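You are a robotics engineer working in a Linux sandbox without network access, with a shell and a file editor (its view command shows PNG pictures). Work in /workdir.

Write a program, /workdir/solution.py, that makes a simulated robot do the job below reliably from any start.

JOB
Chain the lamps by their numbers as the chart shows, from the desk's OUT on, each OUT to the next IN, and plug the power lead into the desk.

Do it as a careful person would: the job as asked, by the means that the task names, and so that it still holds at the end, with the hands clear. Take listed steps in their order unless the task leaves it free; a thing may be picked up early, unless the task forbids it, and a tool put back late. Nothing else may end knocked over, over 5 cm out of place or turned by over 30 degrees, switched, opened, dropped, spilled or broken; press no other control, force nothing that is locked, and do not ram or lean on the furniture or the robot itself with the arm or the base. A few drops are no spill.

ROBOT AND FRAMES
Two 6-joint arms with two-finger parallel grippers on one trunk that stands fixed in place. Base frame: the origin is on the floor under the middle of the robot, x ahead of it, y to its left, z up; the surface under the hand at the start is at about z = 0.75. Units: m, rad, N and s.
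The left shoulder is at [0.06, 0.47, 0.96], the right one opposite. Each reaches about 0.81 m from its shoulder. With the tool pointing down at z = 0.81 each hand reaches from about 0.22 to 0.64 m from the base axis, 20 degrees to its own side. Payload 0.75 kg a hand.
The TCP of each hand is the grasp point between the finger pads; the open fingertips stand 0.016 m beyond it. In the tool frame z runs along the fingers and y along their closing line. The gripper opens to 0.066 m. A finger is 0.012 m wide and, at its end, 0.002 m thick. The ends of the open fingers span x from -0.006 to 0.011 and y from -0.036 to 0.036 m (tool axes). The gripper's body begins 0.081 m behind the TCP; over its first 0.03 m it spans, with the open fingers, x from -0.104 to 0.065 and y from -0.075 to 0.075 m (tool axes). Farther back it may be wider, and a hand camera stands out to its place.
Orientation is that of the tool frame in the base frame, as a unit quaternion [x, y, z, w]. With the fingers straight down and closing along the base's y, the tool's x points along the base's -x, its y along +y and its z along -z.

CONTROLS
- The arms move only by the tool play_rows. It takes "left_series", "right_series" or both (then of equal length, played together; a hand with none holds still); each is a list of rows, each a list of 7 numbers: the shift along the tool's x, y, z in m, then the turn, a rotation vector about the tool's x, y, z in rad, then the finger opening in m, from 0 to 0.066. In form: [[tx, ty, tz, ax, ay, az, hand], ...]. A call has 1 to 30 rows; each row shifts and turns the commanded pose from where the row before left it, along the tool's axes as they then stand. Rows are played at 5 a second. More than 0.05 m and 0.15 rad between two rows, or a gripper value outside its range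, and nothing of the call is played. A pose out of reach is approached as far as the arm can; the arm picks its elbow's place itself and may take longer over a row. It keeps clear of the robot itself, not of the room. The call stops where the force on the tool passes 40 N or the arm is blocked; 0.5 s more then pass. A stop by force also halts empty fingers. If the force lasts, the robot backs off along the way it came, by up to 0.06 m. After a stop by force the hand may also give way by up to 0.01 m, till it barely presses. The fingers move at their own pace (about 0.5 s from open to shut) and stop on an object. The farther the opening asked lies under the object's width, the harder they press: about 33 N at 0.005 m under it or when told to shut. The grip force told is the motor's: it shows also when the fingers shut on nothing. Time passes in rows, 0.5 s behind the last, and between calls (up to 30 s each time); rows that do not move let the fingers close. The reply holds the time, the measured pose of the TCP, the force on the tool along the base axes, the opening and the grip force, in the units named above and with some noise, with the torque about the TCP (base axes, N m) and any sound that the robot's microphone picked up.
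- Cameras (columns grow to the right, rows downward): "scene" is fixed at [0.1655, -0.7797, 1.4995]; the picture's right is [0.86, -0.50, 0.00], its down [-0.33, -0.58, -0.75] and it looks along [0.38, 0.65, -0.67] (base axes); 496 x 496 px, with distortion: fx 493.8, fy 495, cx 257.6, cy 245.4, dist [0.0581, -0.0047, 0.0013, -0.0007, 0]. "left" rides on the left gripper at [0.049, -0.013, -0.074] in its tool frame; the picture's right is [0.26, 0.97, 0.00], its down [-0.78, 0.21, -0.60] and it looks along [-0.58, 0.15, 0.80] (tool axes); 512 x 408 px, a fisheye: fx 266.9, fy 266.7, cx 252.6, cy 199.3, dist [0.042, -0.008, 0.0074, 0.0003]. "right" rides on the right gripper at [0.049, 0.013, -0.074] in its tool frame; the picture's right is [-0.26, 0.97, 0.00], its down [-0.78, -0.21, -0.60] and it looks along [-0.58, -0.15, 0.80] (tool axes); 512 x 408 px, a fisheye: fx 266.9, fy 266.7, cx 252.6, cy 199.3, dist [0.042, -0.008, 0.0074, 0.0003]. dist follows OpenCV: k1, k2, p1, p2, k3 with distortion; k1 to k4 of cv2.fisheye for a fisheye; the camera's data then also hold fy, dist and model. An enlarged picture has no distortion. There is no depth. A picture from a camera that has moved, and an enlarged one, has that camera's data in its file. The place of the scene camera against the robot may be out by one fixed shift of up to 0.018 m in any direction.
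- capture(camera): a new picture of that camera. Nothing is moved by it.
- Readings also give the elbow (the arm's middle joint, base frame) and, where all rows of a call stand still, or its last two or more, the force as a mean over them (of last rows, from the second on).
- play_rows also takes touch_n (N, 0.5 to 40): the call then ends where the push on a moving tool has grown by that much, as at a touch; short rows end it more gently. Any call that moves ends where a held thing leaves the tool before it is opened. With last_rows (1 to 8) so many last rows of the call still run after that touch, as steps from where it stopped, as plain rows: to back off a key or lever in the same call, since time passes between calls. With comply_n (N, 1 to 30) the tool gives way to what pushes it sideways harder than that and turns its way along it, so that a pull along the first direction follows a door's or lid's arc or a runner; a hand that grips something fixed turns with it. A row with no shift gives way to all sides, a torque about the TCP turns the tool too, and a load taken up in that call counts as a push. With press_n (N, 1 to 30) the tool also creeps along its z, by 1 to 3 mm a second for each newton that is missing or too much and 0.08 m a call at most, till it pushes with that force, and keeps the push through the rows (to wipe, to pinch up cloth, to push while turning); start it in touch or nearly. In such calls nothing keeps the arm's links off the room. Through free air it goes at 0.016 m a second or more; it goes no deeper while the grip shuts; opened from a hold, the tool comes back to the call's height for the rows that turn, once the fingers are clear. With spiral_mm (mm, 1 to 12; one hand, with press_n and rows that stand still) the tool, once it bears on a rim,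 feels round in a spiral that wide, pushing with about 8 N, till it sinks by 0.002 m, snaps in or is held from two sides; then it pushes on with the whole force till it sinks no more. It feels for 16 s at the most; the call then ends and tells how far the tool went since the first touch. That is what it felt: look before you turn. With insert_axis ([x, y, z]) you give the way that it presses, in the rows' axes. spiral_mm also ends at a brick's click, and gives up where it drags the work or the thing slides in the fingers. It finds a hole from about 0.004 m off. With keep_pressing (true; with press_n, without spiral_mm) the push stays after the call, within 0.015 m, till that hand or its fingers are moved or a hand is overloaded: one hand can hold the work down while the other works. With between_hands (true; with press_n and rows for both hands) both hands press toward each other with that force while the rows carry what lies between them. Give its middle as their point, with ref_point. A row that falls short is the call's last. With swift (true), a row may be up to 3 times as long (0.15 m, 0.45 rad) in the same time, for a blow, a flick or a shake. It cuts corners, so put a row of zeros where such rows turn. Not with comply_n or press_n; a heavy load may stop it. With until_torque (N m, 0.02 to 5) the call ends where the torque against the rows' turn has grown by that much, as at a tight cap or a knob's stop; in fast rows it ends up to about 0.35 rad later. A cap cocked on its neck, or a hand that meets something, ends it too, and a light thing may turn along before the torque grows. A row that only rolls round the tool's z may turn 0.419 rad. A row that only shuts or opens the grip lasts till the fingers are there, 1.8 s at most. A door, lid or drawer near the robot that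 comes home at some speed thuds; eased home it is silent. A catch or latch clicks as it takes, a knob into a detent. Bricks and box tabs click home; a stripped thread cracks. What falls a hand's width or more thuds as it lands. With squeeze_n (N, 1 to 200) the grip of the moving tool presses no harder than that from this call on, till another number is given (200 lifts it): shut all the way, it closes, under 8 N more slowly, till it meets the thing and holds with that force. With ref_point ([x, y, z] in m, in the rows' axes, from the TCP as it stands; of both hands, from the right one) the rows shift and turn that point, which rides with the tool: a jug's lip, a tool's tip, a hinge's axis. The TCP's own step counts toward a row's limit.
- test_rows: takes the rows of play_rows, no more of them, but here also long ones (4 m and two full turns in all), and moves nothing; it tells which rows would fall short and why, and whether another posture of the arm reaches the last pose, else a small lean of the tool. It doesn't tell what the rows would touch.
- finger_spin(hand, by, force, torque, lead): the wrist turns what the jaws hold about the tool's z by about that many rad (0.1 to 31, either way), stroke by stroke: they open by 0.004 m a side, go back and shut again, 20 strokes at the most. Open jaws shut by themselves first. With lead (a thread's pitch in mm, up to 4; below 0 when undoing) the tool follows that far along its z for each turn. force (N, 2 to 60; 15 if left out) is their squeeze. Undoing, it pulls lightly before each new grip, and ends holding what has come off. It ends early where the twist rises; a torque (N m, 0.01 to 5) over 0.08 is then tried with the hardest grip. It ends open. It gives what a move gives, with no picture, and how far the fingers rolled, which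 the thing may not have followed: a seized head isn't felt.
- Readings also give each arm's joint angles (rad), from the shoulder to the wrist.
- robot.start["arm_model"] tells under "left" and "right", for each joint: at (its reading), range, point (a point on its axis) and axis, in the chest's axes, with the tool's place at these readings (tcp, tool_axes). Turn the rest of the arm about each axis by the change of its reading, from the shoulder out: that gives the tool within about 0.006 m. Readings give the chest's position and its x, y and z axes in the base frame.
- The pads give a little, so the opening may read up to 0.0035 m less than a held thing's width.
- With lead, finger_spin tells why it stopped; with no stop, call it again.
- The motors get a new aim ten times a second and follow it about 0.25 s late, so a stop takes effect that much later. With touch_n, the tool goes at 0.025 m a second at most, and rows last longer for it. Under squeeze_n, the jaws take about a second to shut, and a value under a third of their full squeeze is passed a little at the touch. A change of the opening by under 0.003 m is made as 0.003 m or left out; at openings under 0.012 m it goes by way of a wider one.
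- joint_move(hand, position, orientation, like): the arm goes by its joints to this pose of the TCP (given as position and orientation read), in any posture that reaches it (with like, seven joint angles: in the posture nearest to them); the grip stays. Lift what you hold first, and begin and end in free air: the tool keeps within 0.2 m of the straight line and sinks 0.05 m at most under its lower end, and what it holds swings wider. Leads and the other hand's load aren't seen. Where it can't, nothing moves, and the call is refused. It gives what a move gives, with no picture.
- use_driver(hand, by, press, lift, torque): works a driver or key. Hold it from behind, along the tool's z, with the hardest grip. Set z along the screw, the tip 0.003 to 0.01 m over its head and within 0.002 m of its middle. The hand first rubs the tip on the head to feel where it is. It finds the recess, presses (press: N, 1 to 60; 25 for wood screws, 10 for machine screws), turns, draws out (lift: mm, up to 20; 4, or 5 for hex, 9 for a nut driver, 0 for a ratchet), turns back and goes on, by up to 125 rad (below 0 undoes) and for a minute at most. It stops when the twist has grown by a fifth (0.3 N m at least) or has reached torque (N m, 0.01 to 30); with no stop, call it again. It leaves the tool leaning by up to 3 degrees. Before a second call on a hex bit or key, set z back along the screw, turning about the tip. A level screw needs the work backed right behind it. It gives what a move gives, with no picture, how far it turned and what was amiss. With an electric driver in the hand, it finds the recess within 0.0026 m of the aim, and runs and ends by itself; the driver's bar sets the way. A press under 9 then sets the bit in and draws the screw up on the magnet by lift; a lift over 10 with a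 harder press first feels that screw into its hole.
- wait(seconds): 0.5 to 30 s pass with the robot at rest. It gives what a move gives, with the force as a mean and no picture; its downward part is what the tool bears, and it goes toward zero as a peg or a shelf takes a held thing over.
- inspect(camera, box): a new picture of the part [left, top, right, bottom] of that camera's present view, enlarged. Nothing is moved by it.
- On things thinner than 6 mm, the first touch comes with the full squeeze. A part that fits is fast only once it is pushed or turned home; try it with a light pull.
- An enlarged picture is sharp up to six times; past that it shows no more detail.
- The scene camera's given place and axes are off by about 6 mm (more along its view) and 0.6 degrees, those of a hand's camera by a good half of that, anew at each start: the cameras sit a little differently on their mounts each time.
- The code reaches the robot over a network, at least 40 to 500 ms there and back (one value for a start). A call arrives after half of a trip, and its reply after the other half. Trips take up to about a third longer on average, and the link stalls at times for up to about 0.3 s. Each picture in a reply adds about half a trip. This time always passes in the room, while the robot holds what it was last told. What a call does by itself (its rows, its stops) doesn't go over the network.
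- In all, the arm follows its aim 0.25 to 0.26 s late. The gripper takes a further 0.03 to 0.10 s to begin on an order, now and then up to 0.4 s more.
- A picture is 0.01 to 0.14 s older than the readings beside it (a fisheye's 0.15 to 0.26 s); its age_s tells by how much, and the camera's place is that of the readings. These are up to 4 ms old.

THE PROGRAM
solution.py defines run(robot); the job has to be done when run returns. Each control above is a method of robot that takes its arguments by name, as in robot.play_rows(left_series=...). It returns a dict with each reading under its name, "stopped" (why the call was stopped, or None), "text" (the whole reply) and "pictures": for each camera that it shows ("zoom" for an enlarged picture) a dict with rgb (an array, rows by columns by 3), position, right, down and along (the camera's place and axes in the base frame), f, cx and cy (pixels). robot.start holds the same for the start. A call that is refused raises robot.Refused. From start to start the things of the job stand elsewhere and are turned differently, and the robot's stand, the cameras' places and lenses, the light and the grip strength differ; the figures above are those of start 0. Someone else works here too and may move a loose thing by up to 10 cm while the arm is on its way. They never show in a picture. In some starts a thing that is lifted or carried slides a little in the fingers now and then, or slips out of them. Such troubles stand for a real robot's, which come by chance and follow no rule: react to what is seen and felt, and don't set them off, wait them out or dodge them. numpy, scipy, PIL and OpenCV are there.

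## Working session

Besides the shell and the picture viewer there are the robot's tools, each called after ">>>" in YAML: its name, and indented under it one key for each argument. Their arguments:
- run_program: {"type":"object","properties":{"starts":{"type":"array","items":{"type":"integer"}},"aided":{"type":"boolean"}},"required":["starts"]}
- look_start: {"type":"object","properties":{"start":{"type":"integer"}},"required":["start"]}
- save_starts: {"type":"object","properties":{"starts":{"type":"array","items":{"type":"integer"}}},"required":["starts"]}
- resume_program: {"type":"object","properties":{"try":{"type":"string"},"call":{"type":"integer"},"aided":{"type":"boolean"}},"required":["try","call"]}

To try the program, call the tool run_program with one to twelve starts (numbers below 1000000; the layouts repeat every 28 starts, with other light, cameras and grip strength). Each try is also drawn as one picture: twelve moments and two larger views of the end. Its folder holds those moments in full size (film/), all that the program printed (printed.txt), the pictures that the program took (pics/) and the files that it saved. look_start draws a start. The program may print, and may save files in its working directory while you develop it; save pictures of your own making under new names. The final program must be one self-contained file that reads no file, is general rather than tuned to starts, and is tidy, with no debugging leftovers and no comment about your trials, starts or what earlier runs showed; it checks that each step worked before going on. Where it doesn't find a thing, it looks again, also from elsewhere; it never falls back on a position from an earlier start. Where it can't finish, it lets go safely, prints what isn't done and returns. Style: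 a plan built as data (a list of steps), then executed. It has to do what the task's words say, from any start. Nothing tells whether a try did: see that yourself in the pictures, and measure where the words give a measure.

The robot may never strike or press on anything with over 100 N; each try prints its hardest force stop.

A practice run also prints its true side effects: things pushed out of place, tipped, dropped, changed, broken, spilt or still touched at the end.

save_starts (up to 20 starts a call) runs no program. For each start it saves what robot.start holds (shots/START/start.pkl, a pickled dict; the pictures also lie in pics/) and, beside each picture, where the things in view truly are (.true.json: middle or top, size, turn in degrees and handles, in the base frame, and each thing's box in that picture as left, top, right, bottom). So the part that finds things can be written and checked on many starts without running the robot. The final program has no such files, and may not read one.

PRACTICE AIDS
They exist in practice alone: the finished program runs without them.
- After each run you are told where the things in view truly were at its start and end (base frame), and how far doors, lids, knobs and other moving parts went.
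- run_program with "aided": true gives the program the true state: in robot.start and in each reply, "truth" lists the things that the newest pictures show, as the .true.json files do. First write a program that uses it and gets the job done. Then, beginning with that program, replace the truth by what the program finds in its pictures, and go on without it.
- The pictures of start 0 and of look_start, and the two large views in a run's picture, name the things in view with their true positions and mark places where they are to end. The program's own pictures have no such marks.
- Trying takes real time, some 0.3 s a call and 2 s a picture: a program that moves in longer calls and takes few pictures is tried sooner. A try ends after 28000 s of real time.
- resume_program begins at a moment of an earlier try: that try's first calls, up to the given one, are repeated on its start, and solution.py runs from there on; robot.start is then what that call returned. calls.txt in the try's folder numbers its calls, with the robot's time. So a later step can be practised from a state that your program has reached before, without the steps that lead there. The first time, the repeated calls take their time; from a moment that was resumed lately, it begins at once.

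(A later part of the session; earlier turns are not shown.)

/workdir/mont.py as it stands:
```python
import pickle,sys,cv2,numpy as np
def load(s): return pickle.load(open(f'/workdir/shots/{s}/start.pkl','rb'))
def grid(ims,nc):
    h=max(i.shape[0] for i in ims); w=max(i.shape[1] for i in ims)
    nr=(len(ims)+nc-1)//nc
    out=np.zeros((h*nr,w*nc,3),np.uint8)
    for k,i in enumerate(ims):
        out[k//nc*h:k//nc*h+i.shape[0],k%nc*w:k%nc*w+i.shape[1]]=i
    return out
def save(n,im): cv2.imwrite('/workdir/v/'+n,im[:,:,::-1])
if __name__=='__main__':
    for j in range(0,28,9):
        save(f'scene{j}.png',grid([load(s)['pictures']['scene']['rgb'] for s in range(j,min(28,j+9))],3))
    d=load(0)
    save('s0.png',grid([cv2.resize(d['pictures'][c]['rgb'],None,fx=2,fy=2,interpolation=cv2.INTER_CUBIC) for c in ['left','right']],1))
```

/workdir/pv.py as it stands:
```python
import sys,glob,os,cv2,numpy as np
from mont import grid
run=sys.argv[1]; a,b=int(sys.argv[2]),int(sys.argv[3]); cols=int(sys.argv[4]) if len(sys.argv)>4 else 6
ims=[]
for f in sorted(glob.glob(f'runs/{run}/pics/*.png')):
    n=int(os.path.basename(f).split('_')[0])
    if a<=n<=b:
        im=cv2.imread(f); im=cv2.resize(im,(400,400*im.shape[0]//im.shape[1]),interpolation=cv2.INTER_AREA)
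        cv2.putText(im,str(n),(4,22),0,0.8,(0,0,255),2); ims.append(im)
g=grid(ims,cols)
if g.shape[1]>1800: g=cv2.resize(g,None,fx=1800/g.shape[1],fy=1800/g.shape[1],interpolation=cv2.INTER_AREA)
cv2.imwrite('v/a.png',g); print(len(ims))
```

View /workdir/v/a.png

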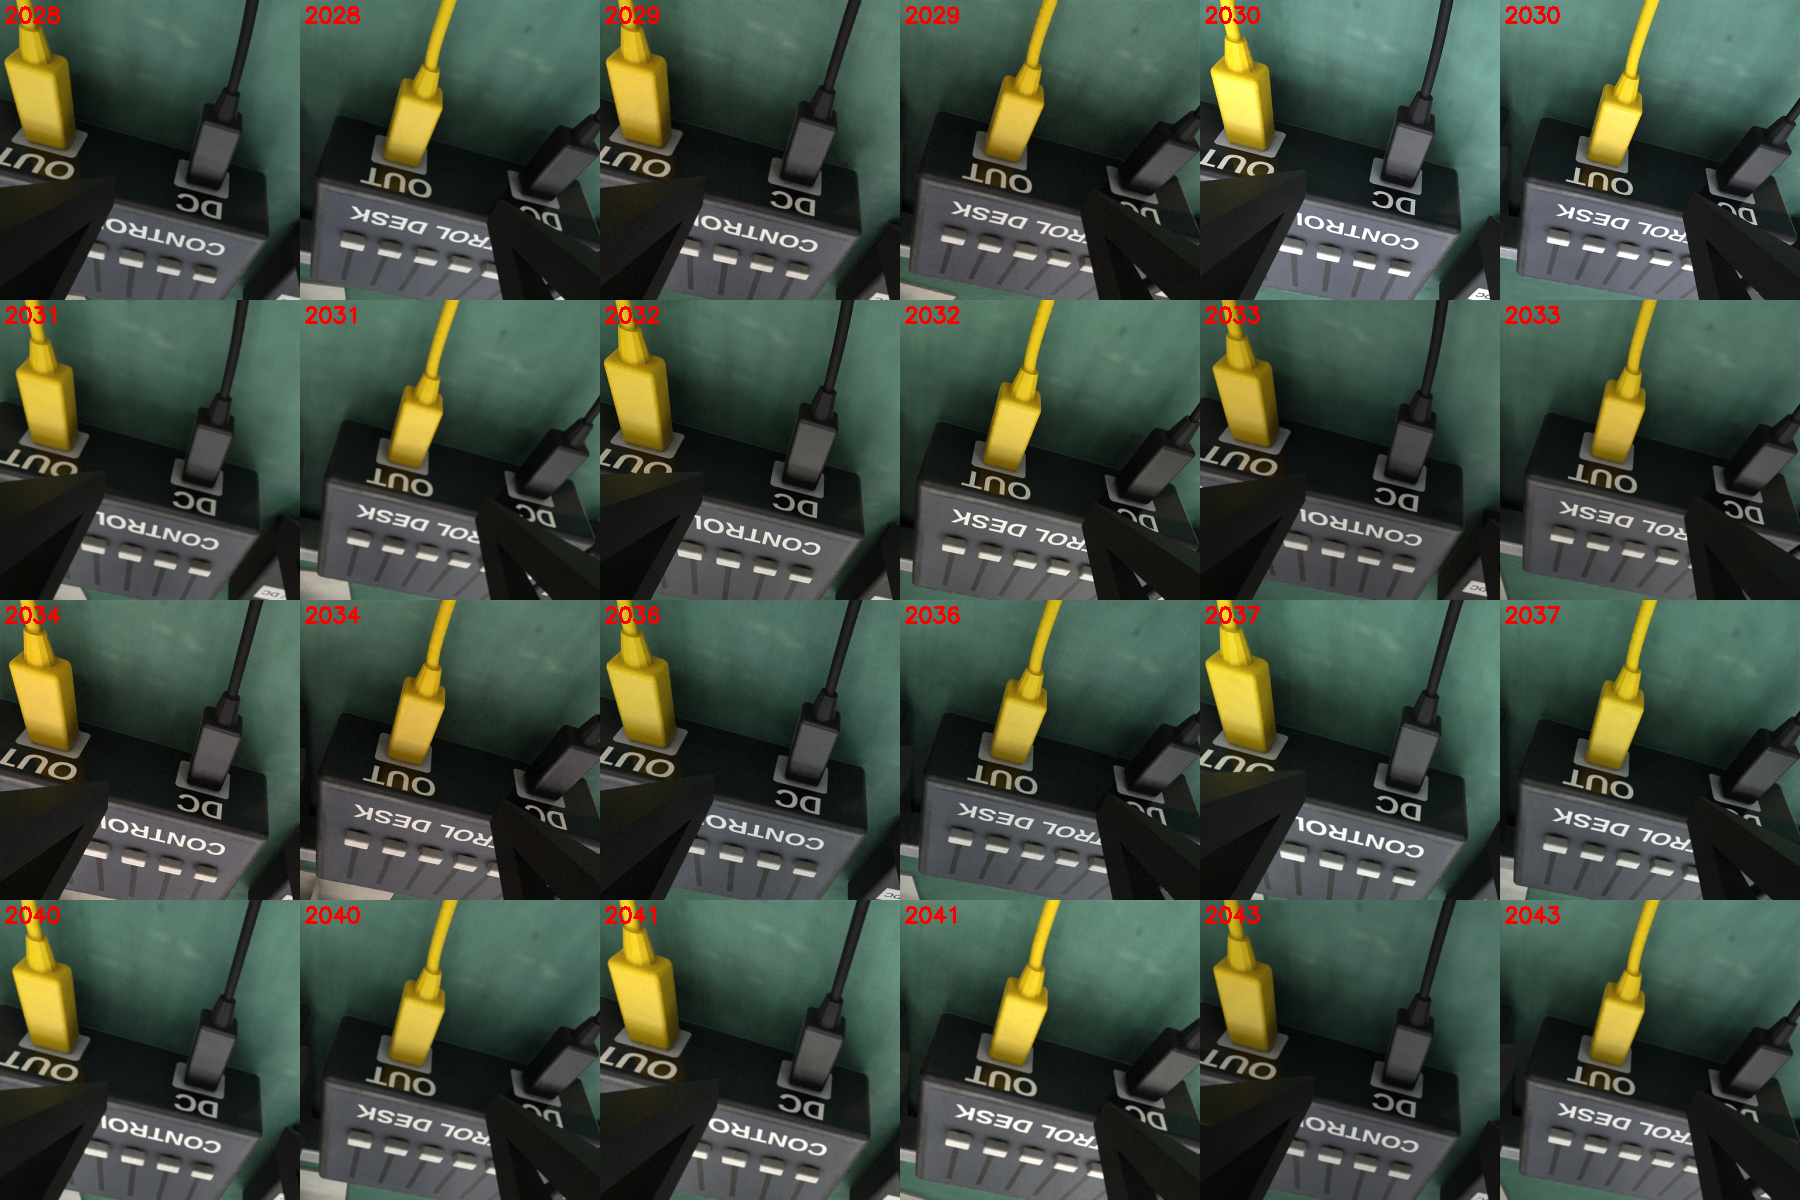

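View /workdir/v/b.png

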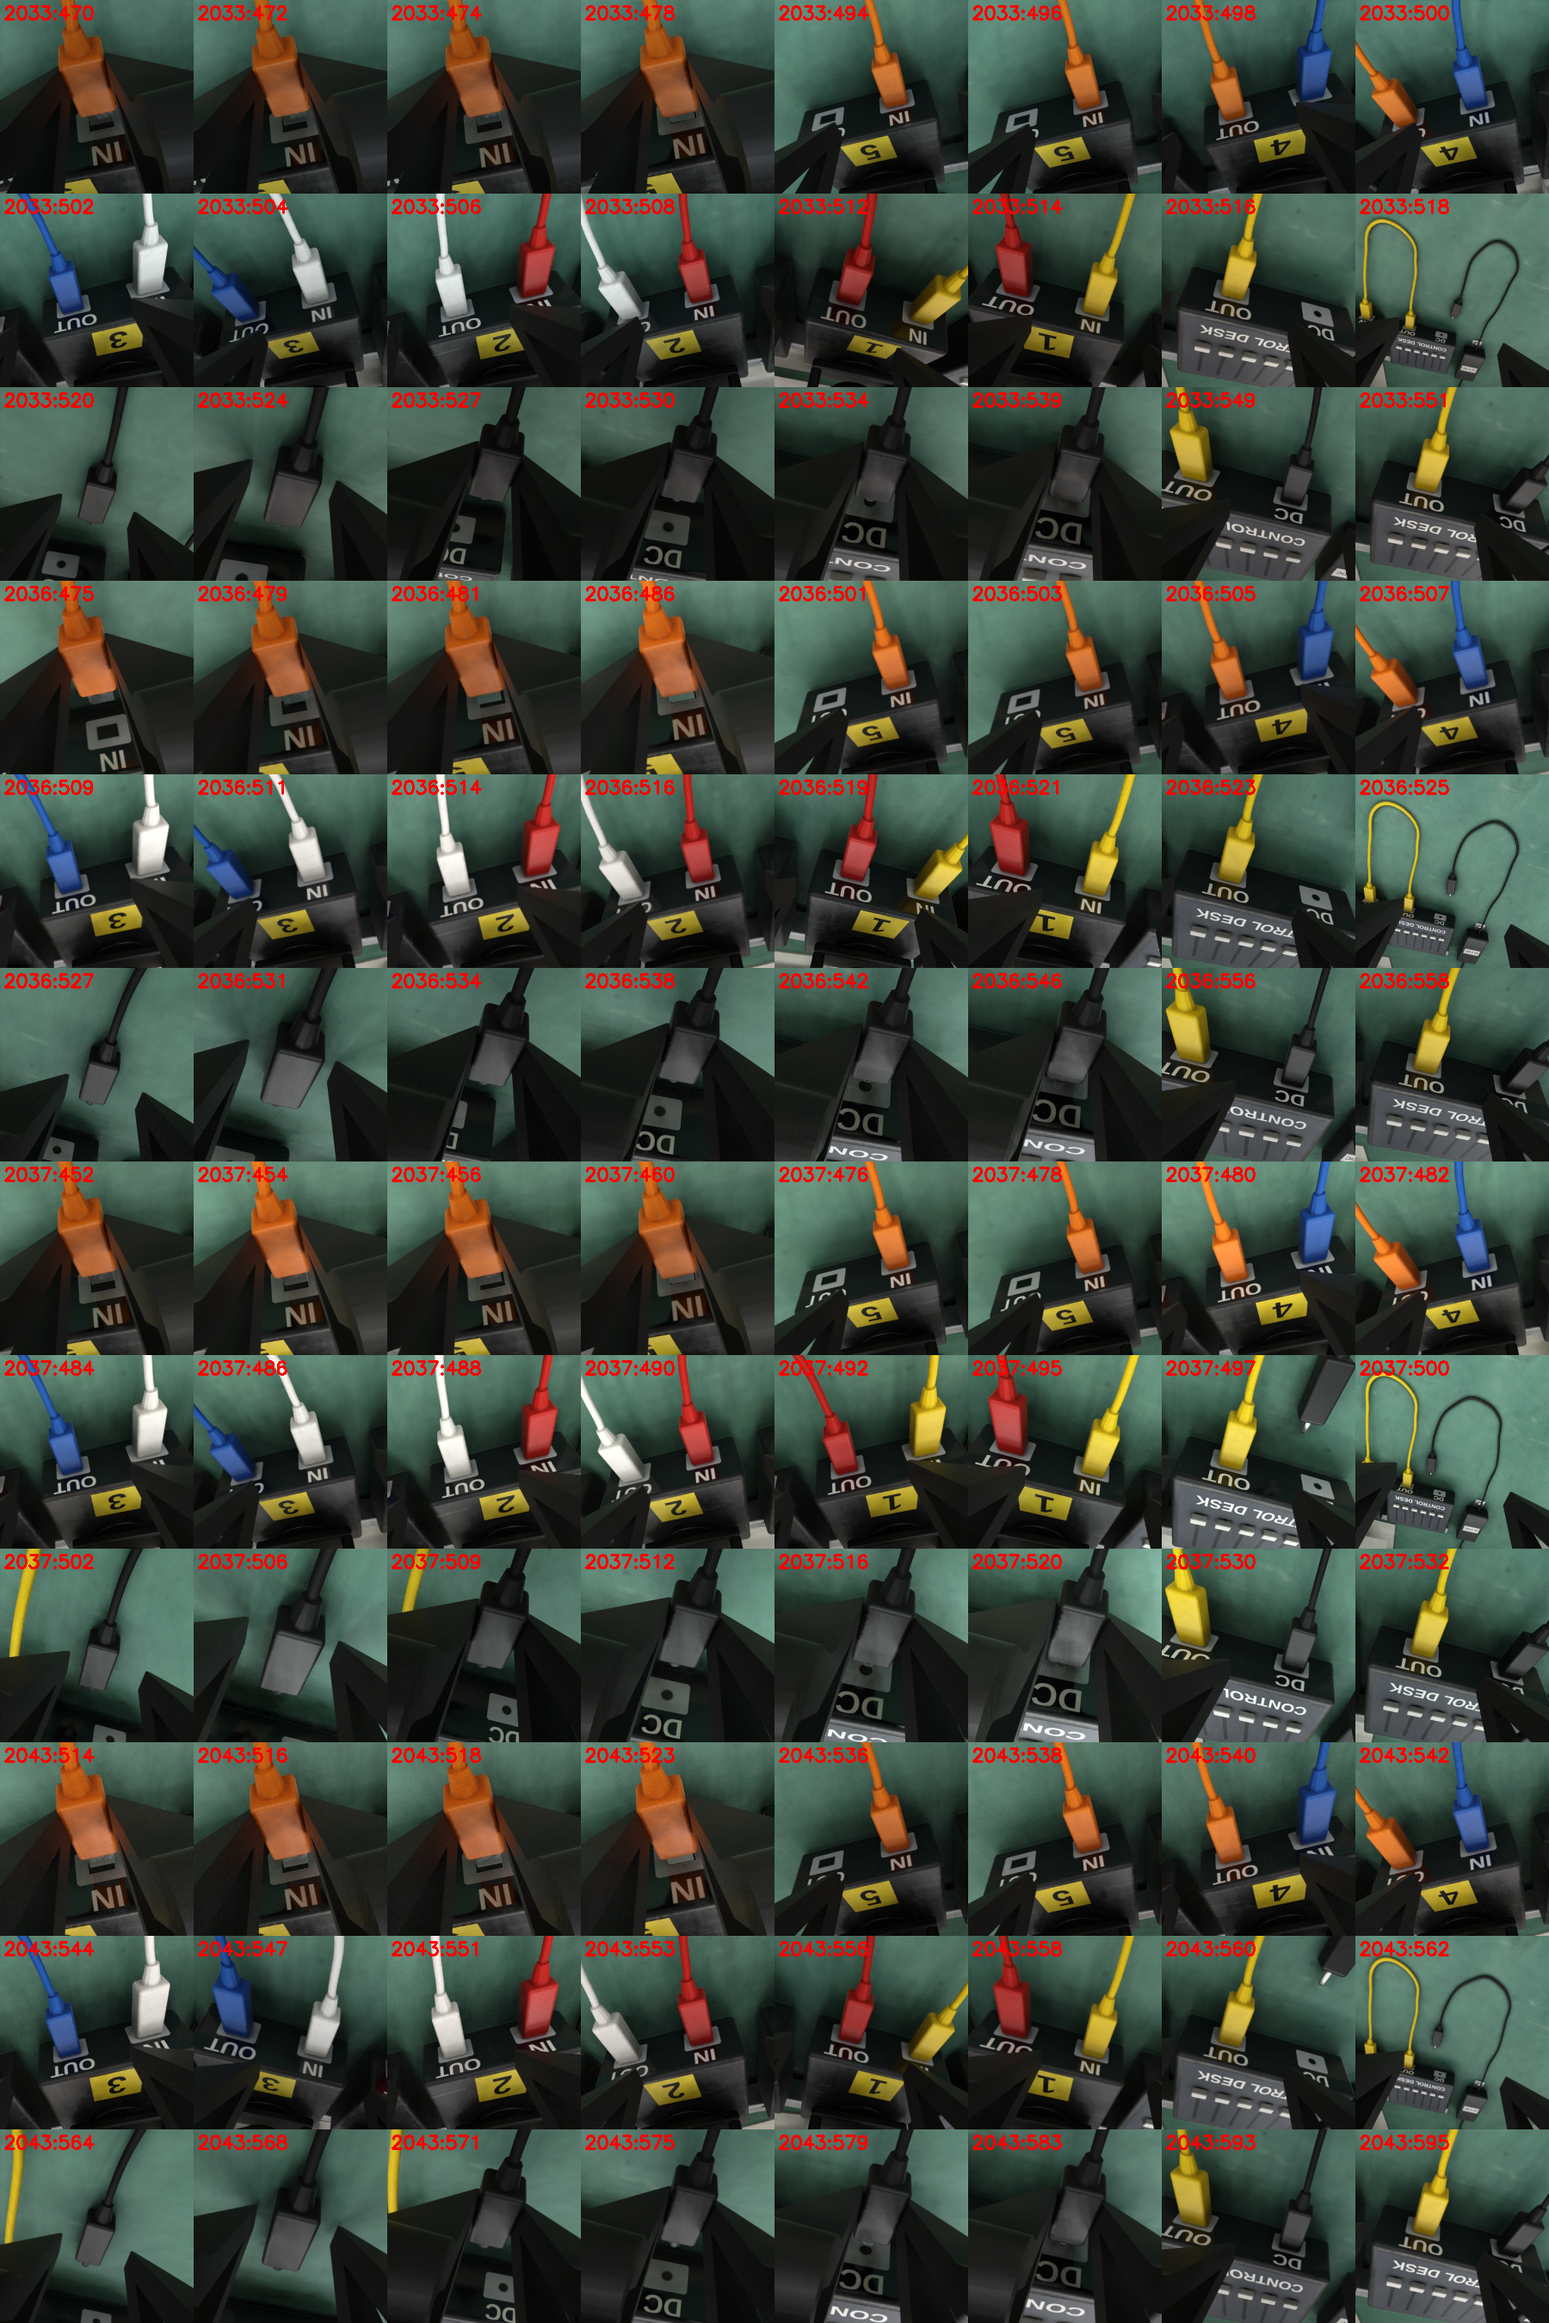

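```bash
cd /workdir && python3 pv.py 036_start2043 316 381 5; sed -n 278,335p runs/036_start2043/calls.txt | awk '{printf "%s:%s:%s  ",$1,$2,substr($4,1,4)} END{print ""}'; cmp solution.py final_035.py && cmp solution.py runs/036_start2043/solution.py && echo same
```

```text
14
278:365.1:play  279:368.2:play  280:368.9:insp  281:372.4:play  282:375.6:play  283:376.3:insp  284:378.1:play  285:379.1:play  286:380.2:play  287:380.9:insp  288:382.2:play  289:382.9:insp  290:386.2:play  291:387.3:play  292:388.2:play  293:389.2:play  294:390.4:play  295:391.2:play  296:392.3:play  297:393.9:play  298:395.3:play  299:396.0:insp  300:399.4:play  301:402.7:play  302:403.4:insp  303:407.0:play  304:410.2:play  305:410.9:insp  306:412.3:play  307:413.0:insp  308:414.7:play  309:415.8:play  310:417.2:play  311:417.9:insp  312:419.2:play  313:420.0:insp  314:423.1:play  315:424.4:play  316:426.4:play  317:427.5:play  318:428.9:play  319:430.2:play  320:431.5:play  321:432.6:play  322:433.4:play  323:434.6:play  324:435.9:play  325:437.1:play  326:438.4:play  327:439.6:play  328:440.6:play  329:441.5:play  330:443.8:play  331:444.8:play  332:446.3:play  333:447.0:insp  334:449.0:play  335:449.7:insp  
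same
```

View /workdir/v/a.png

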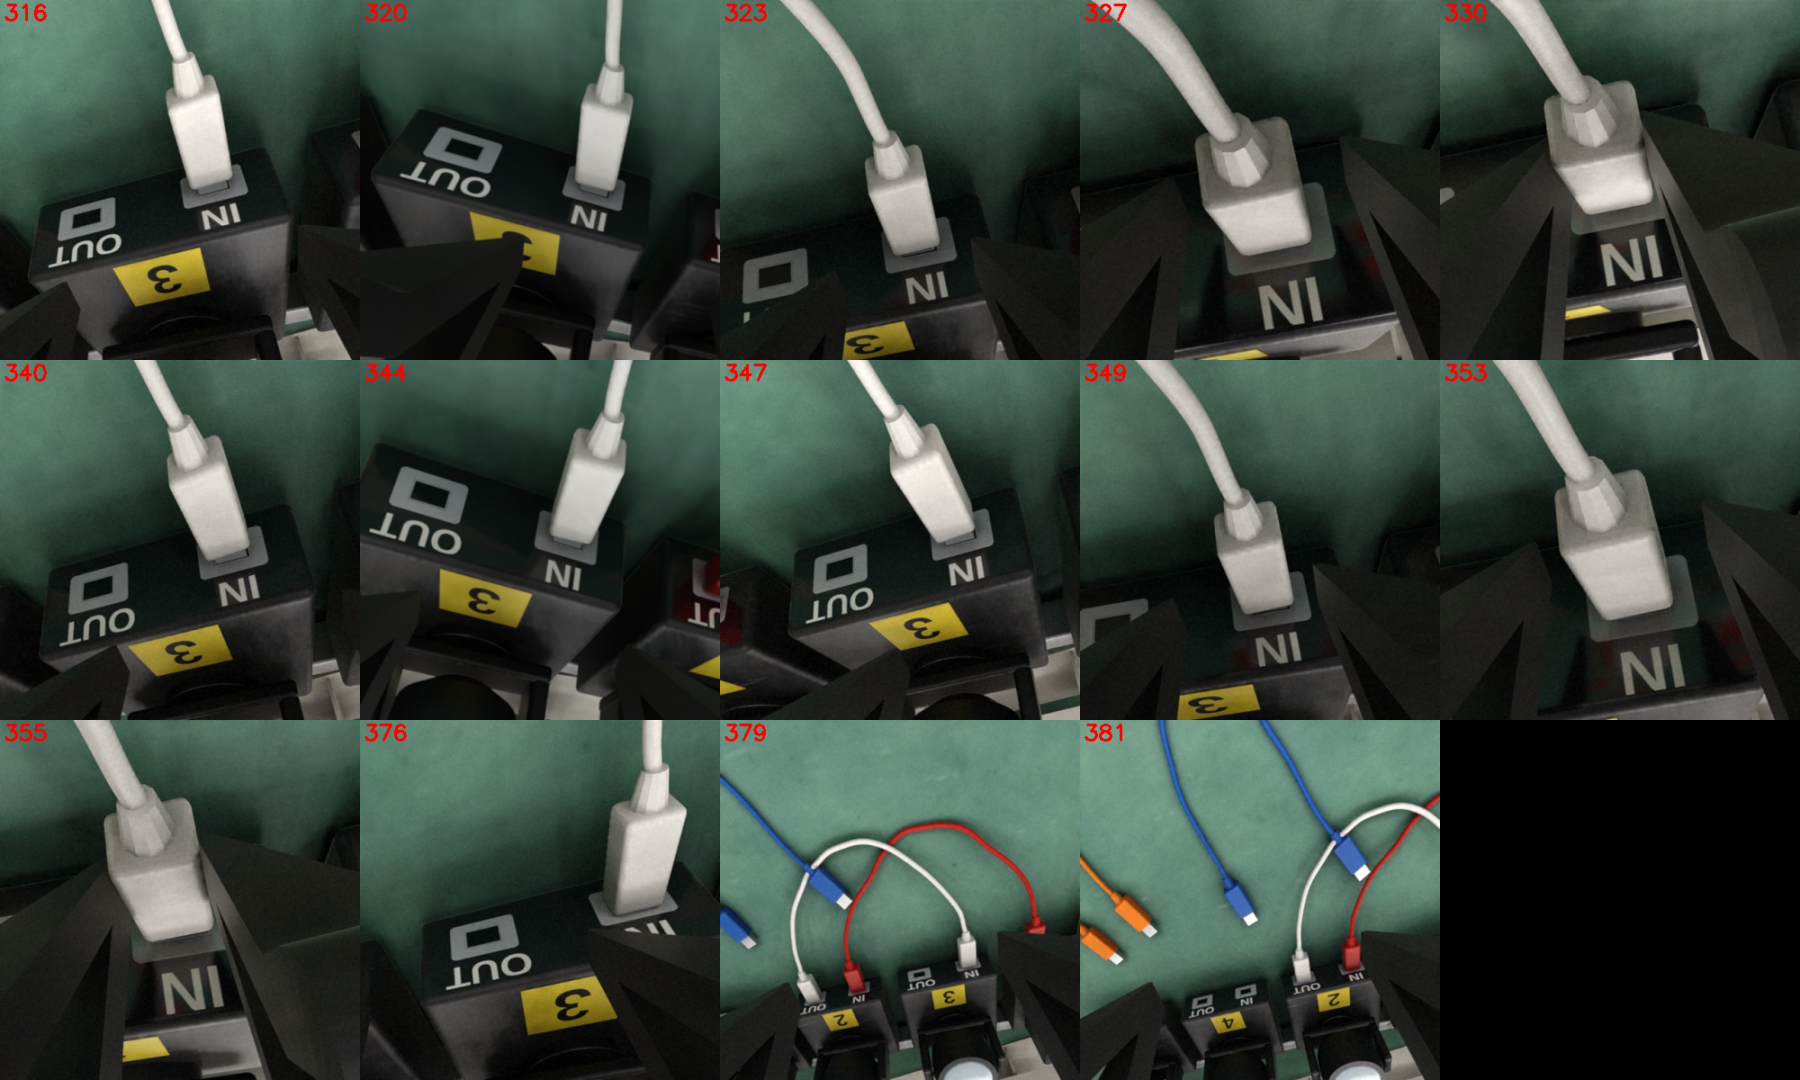

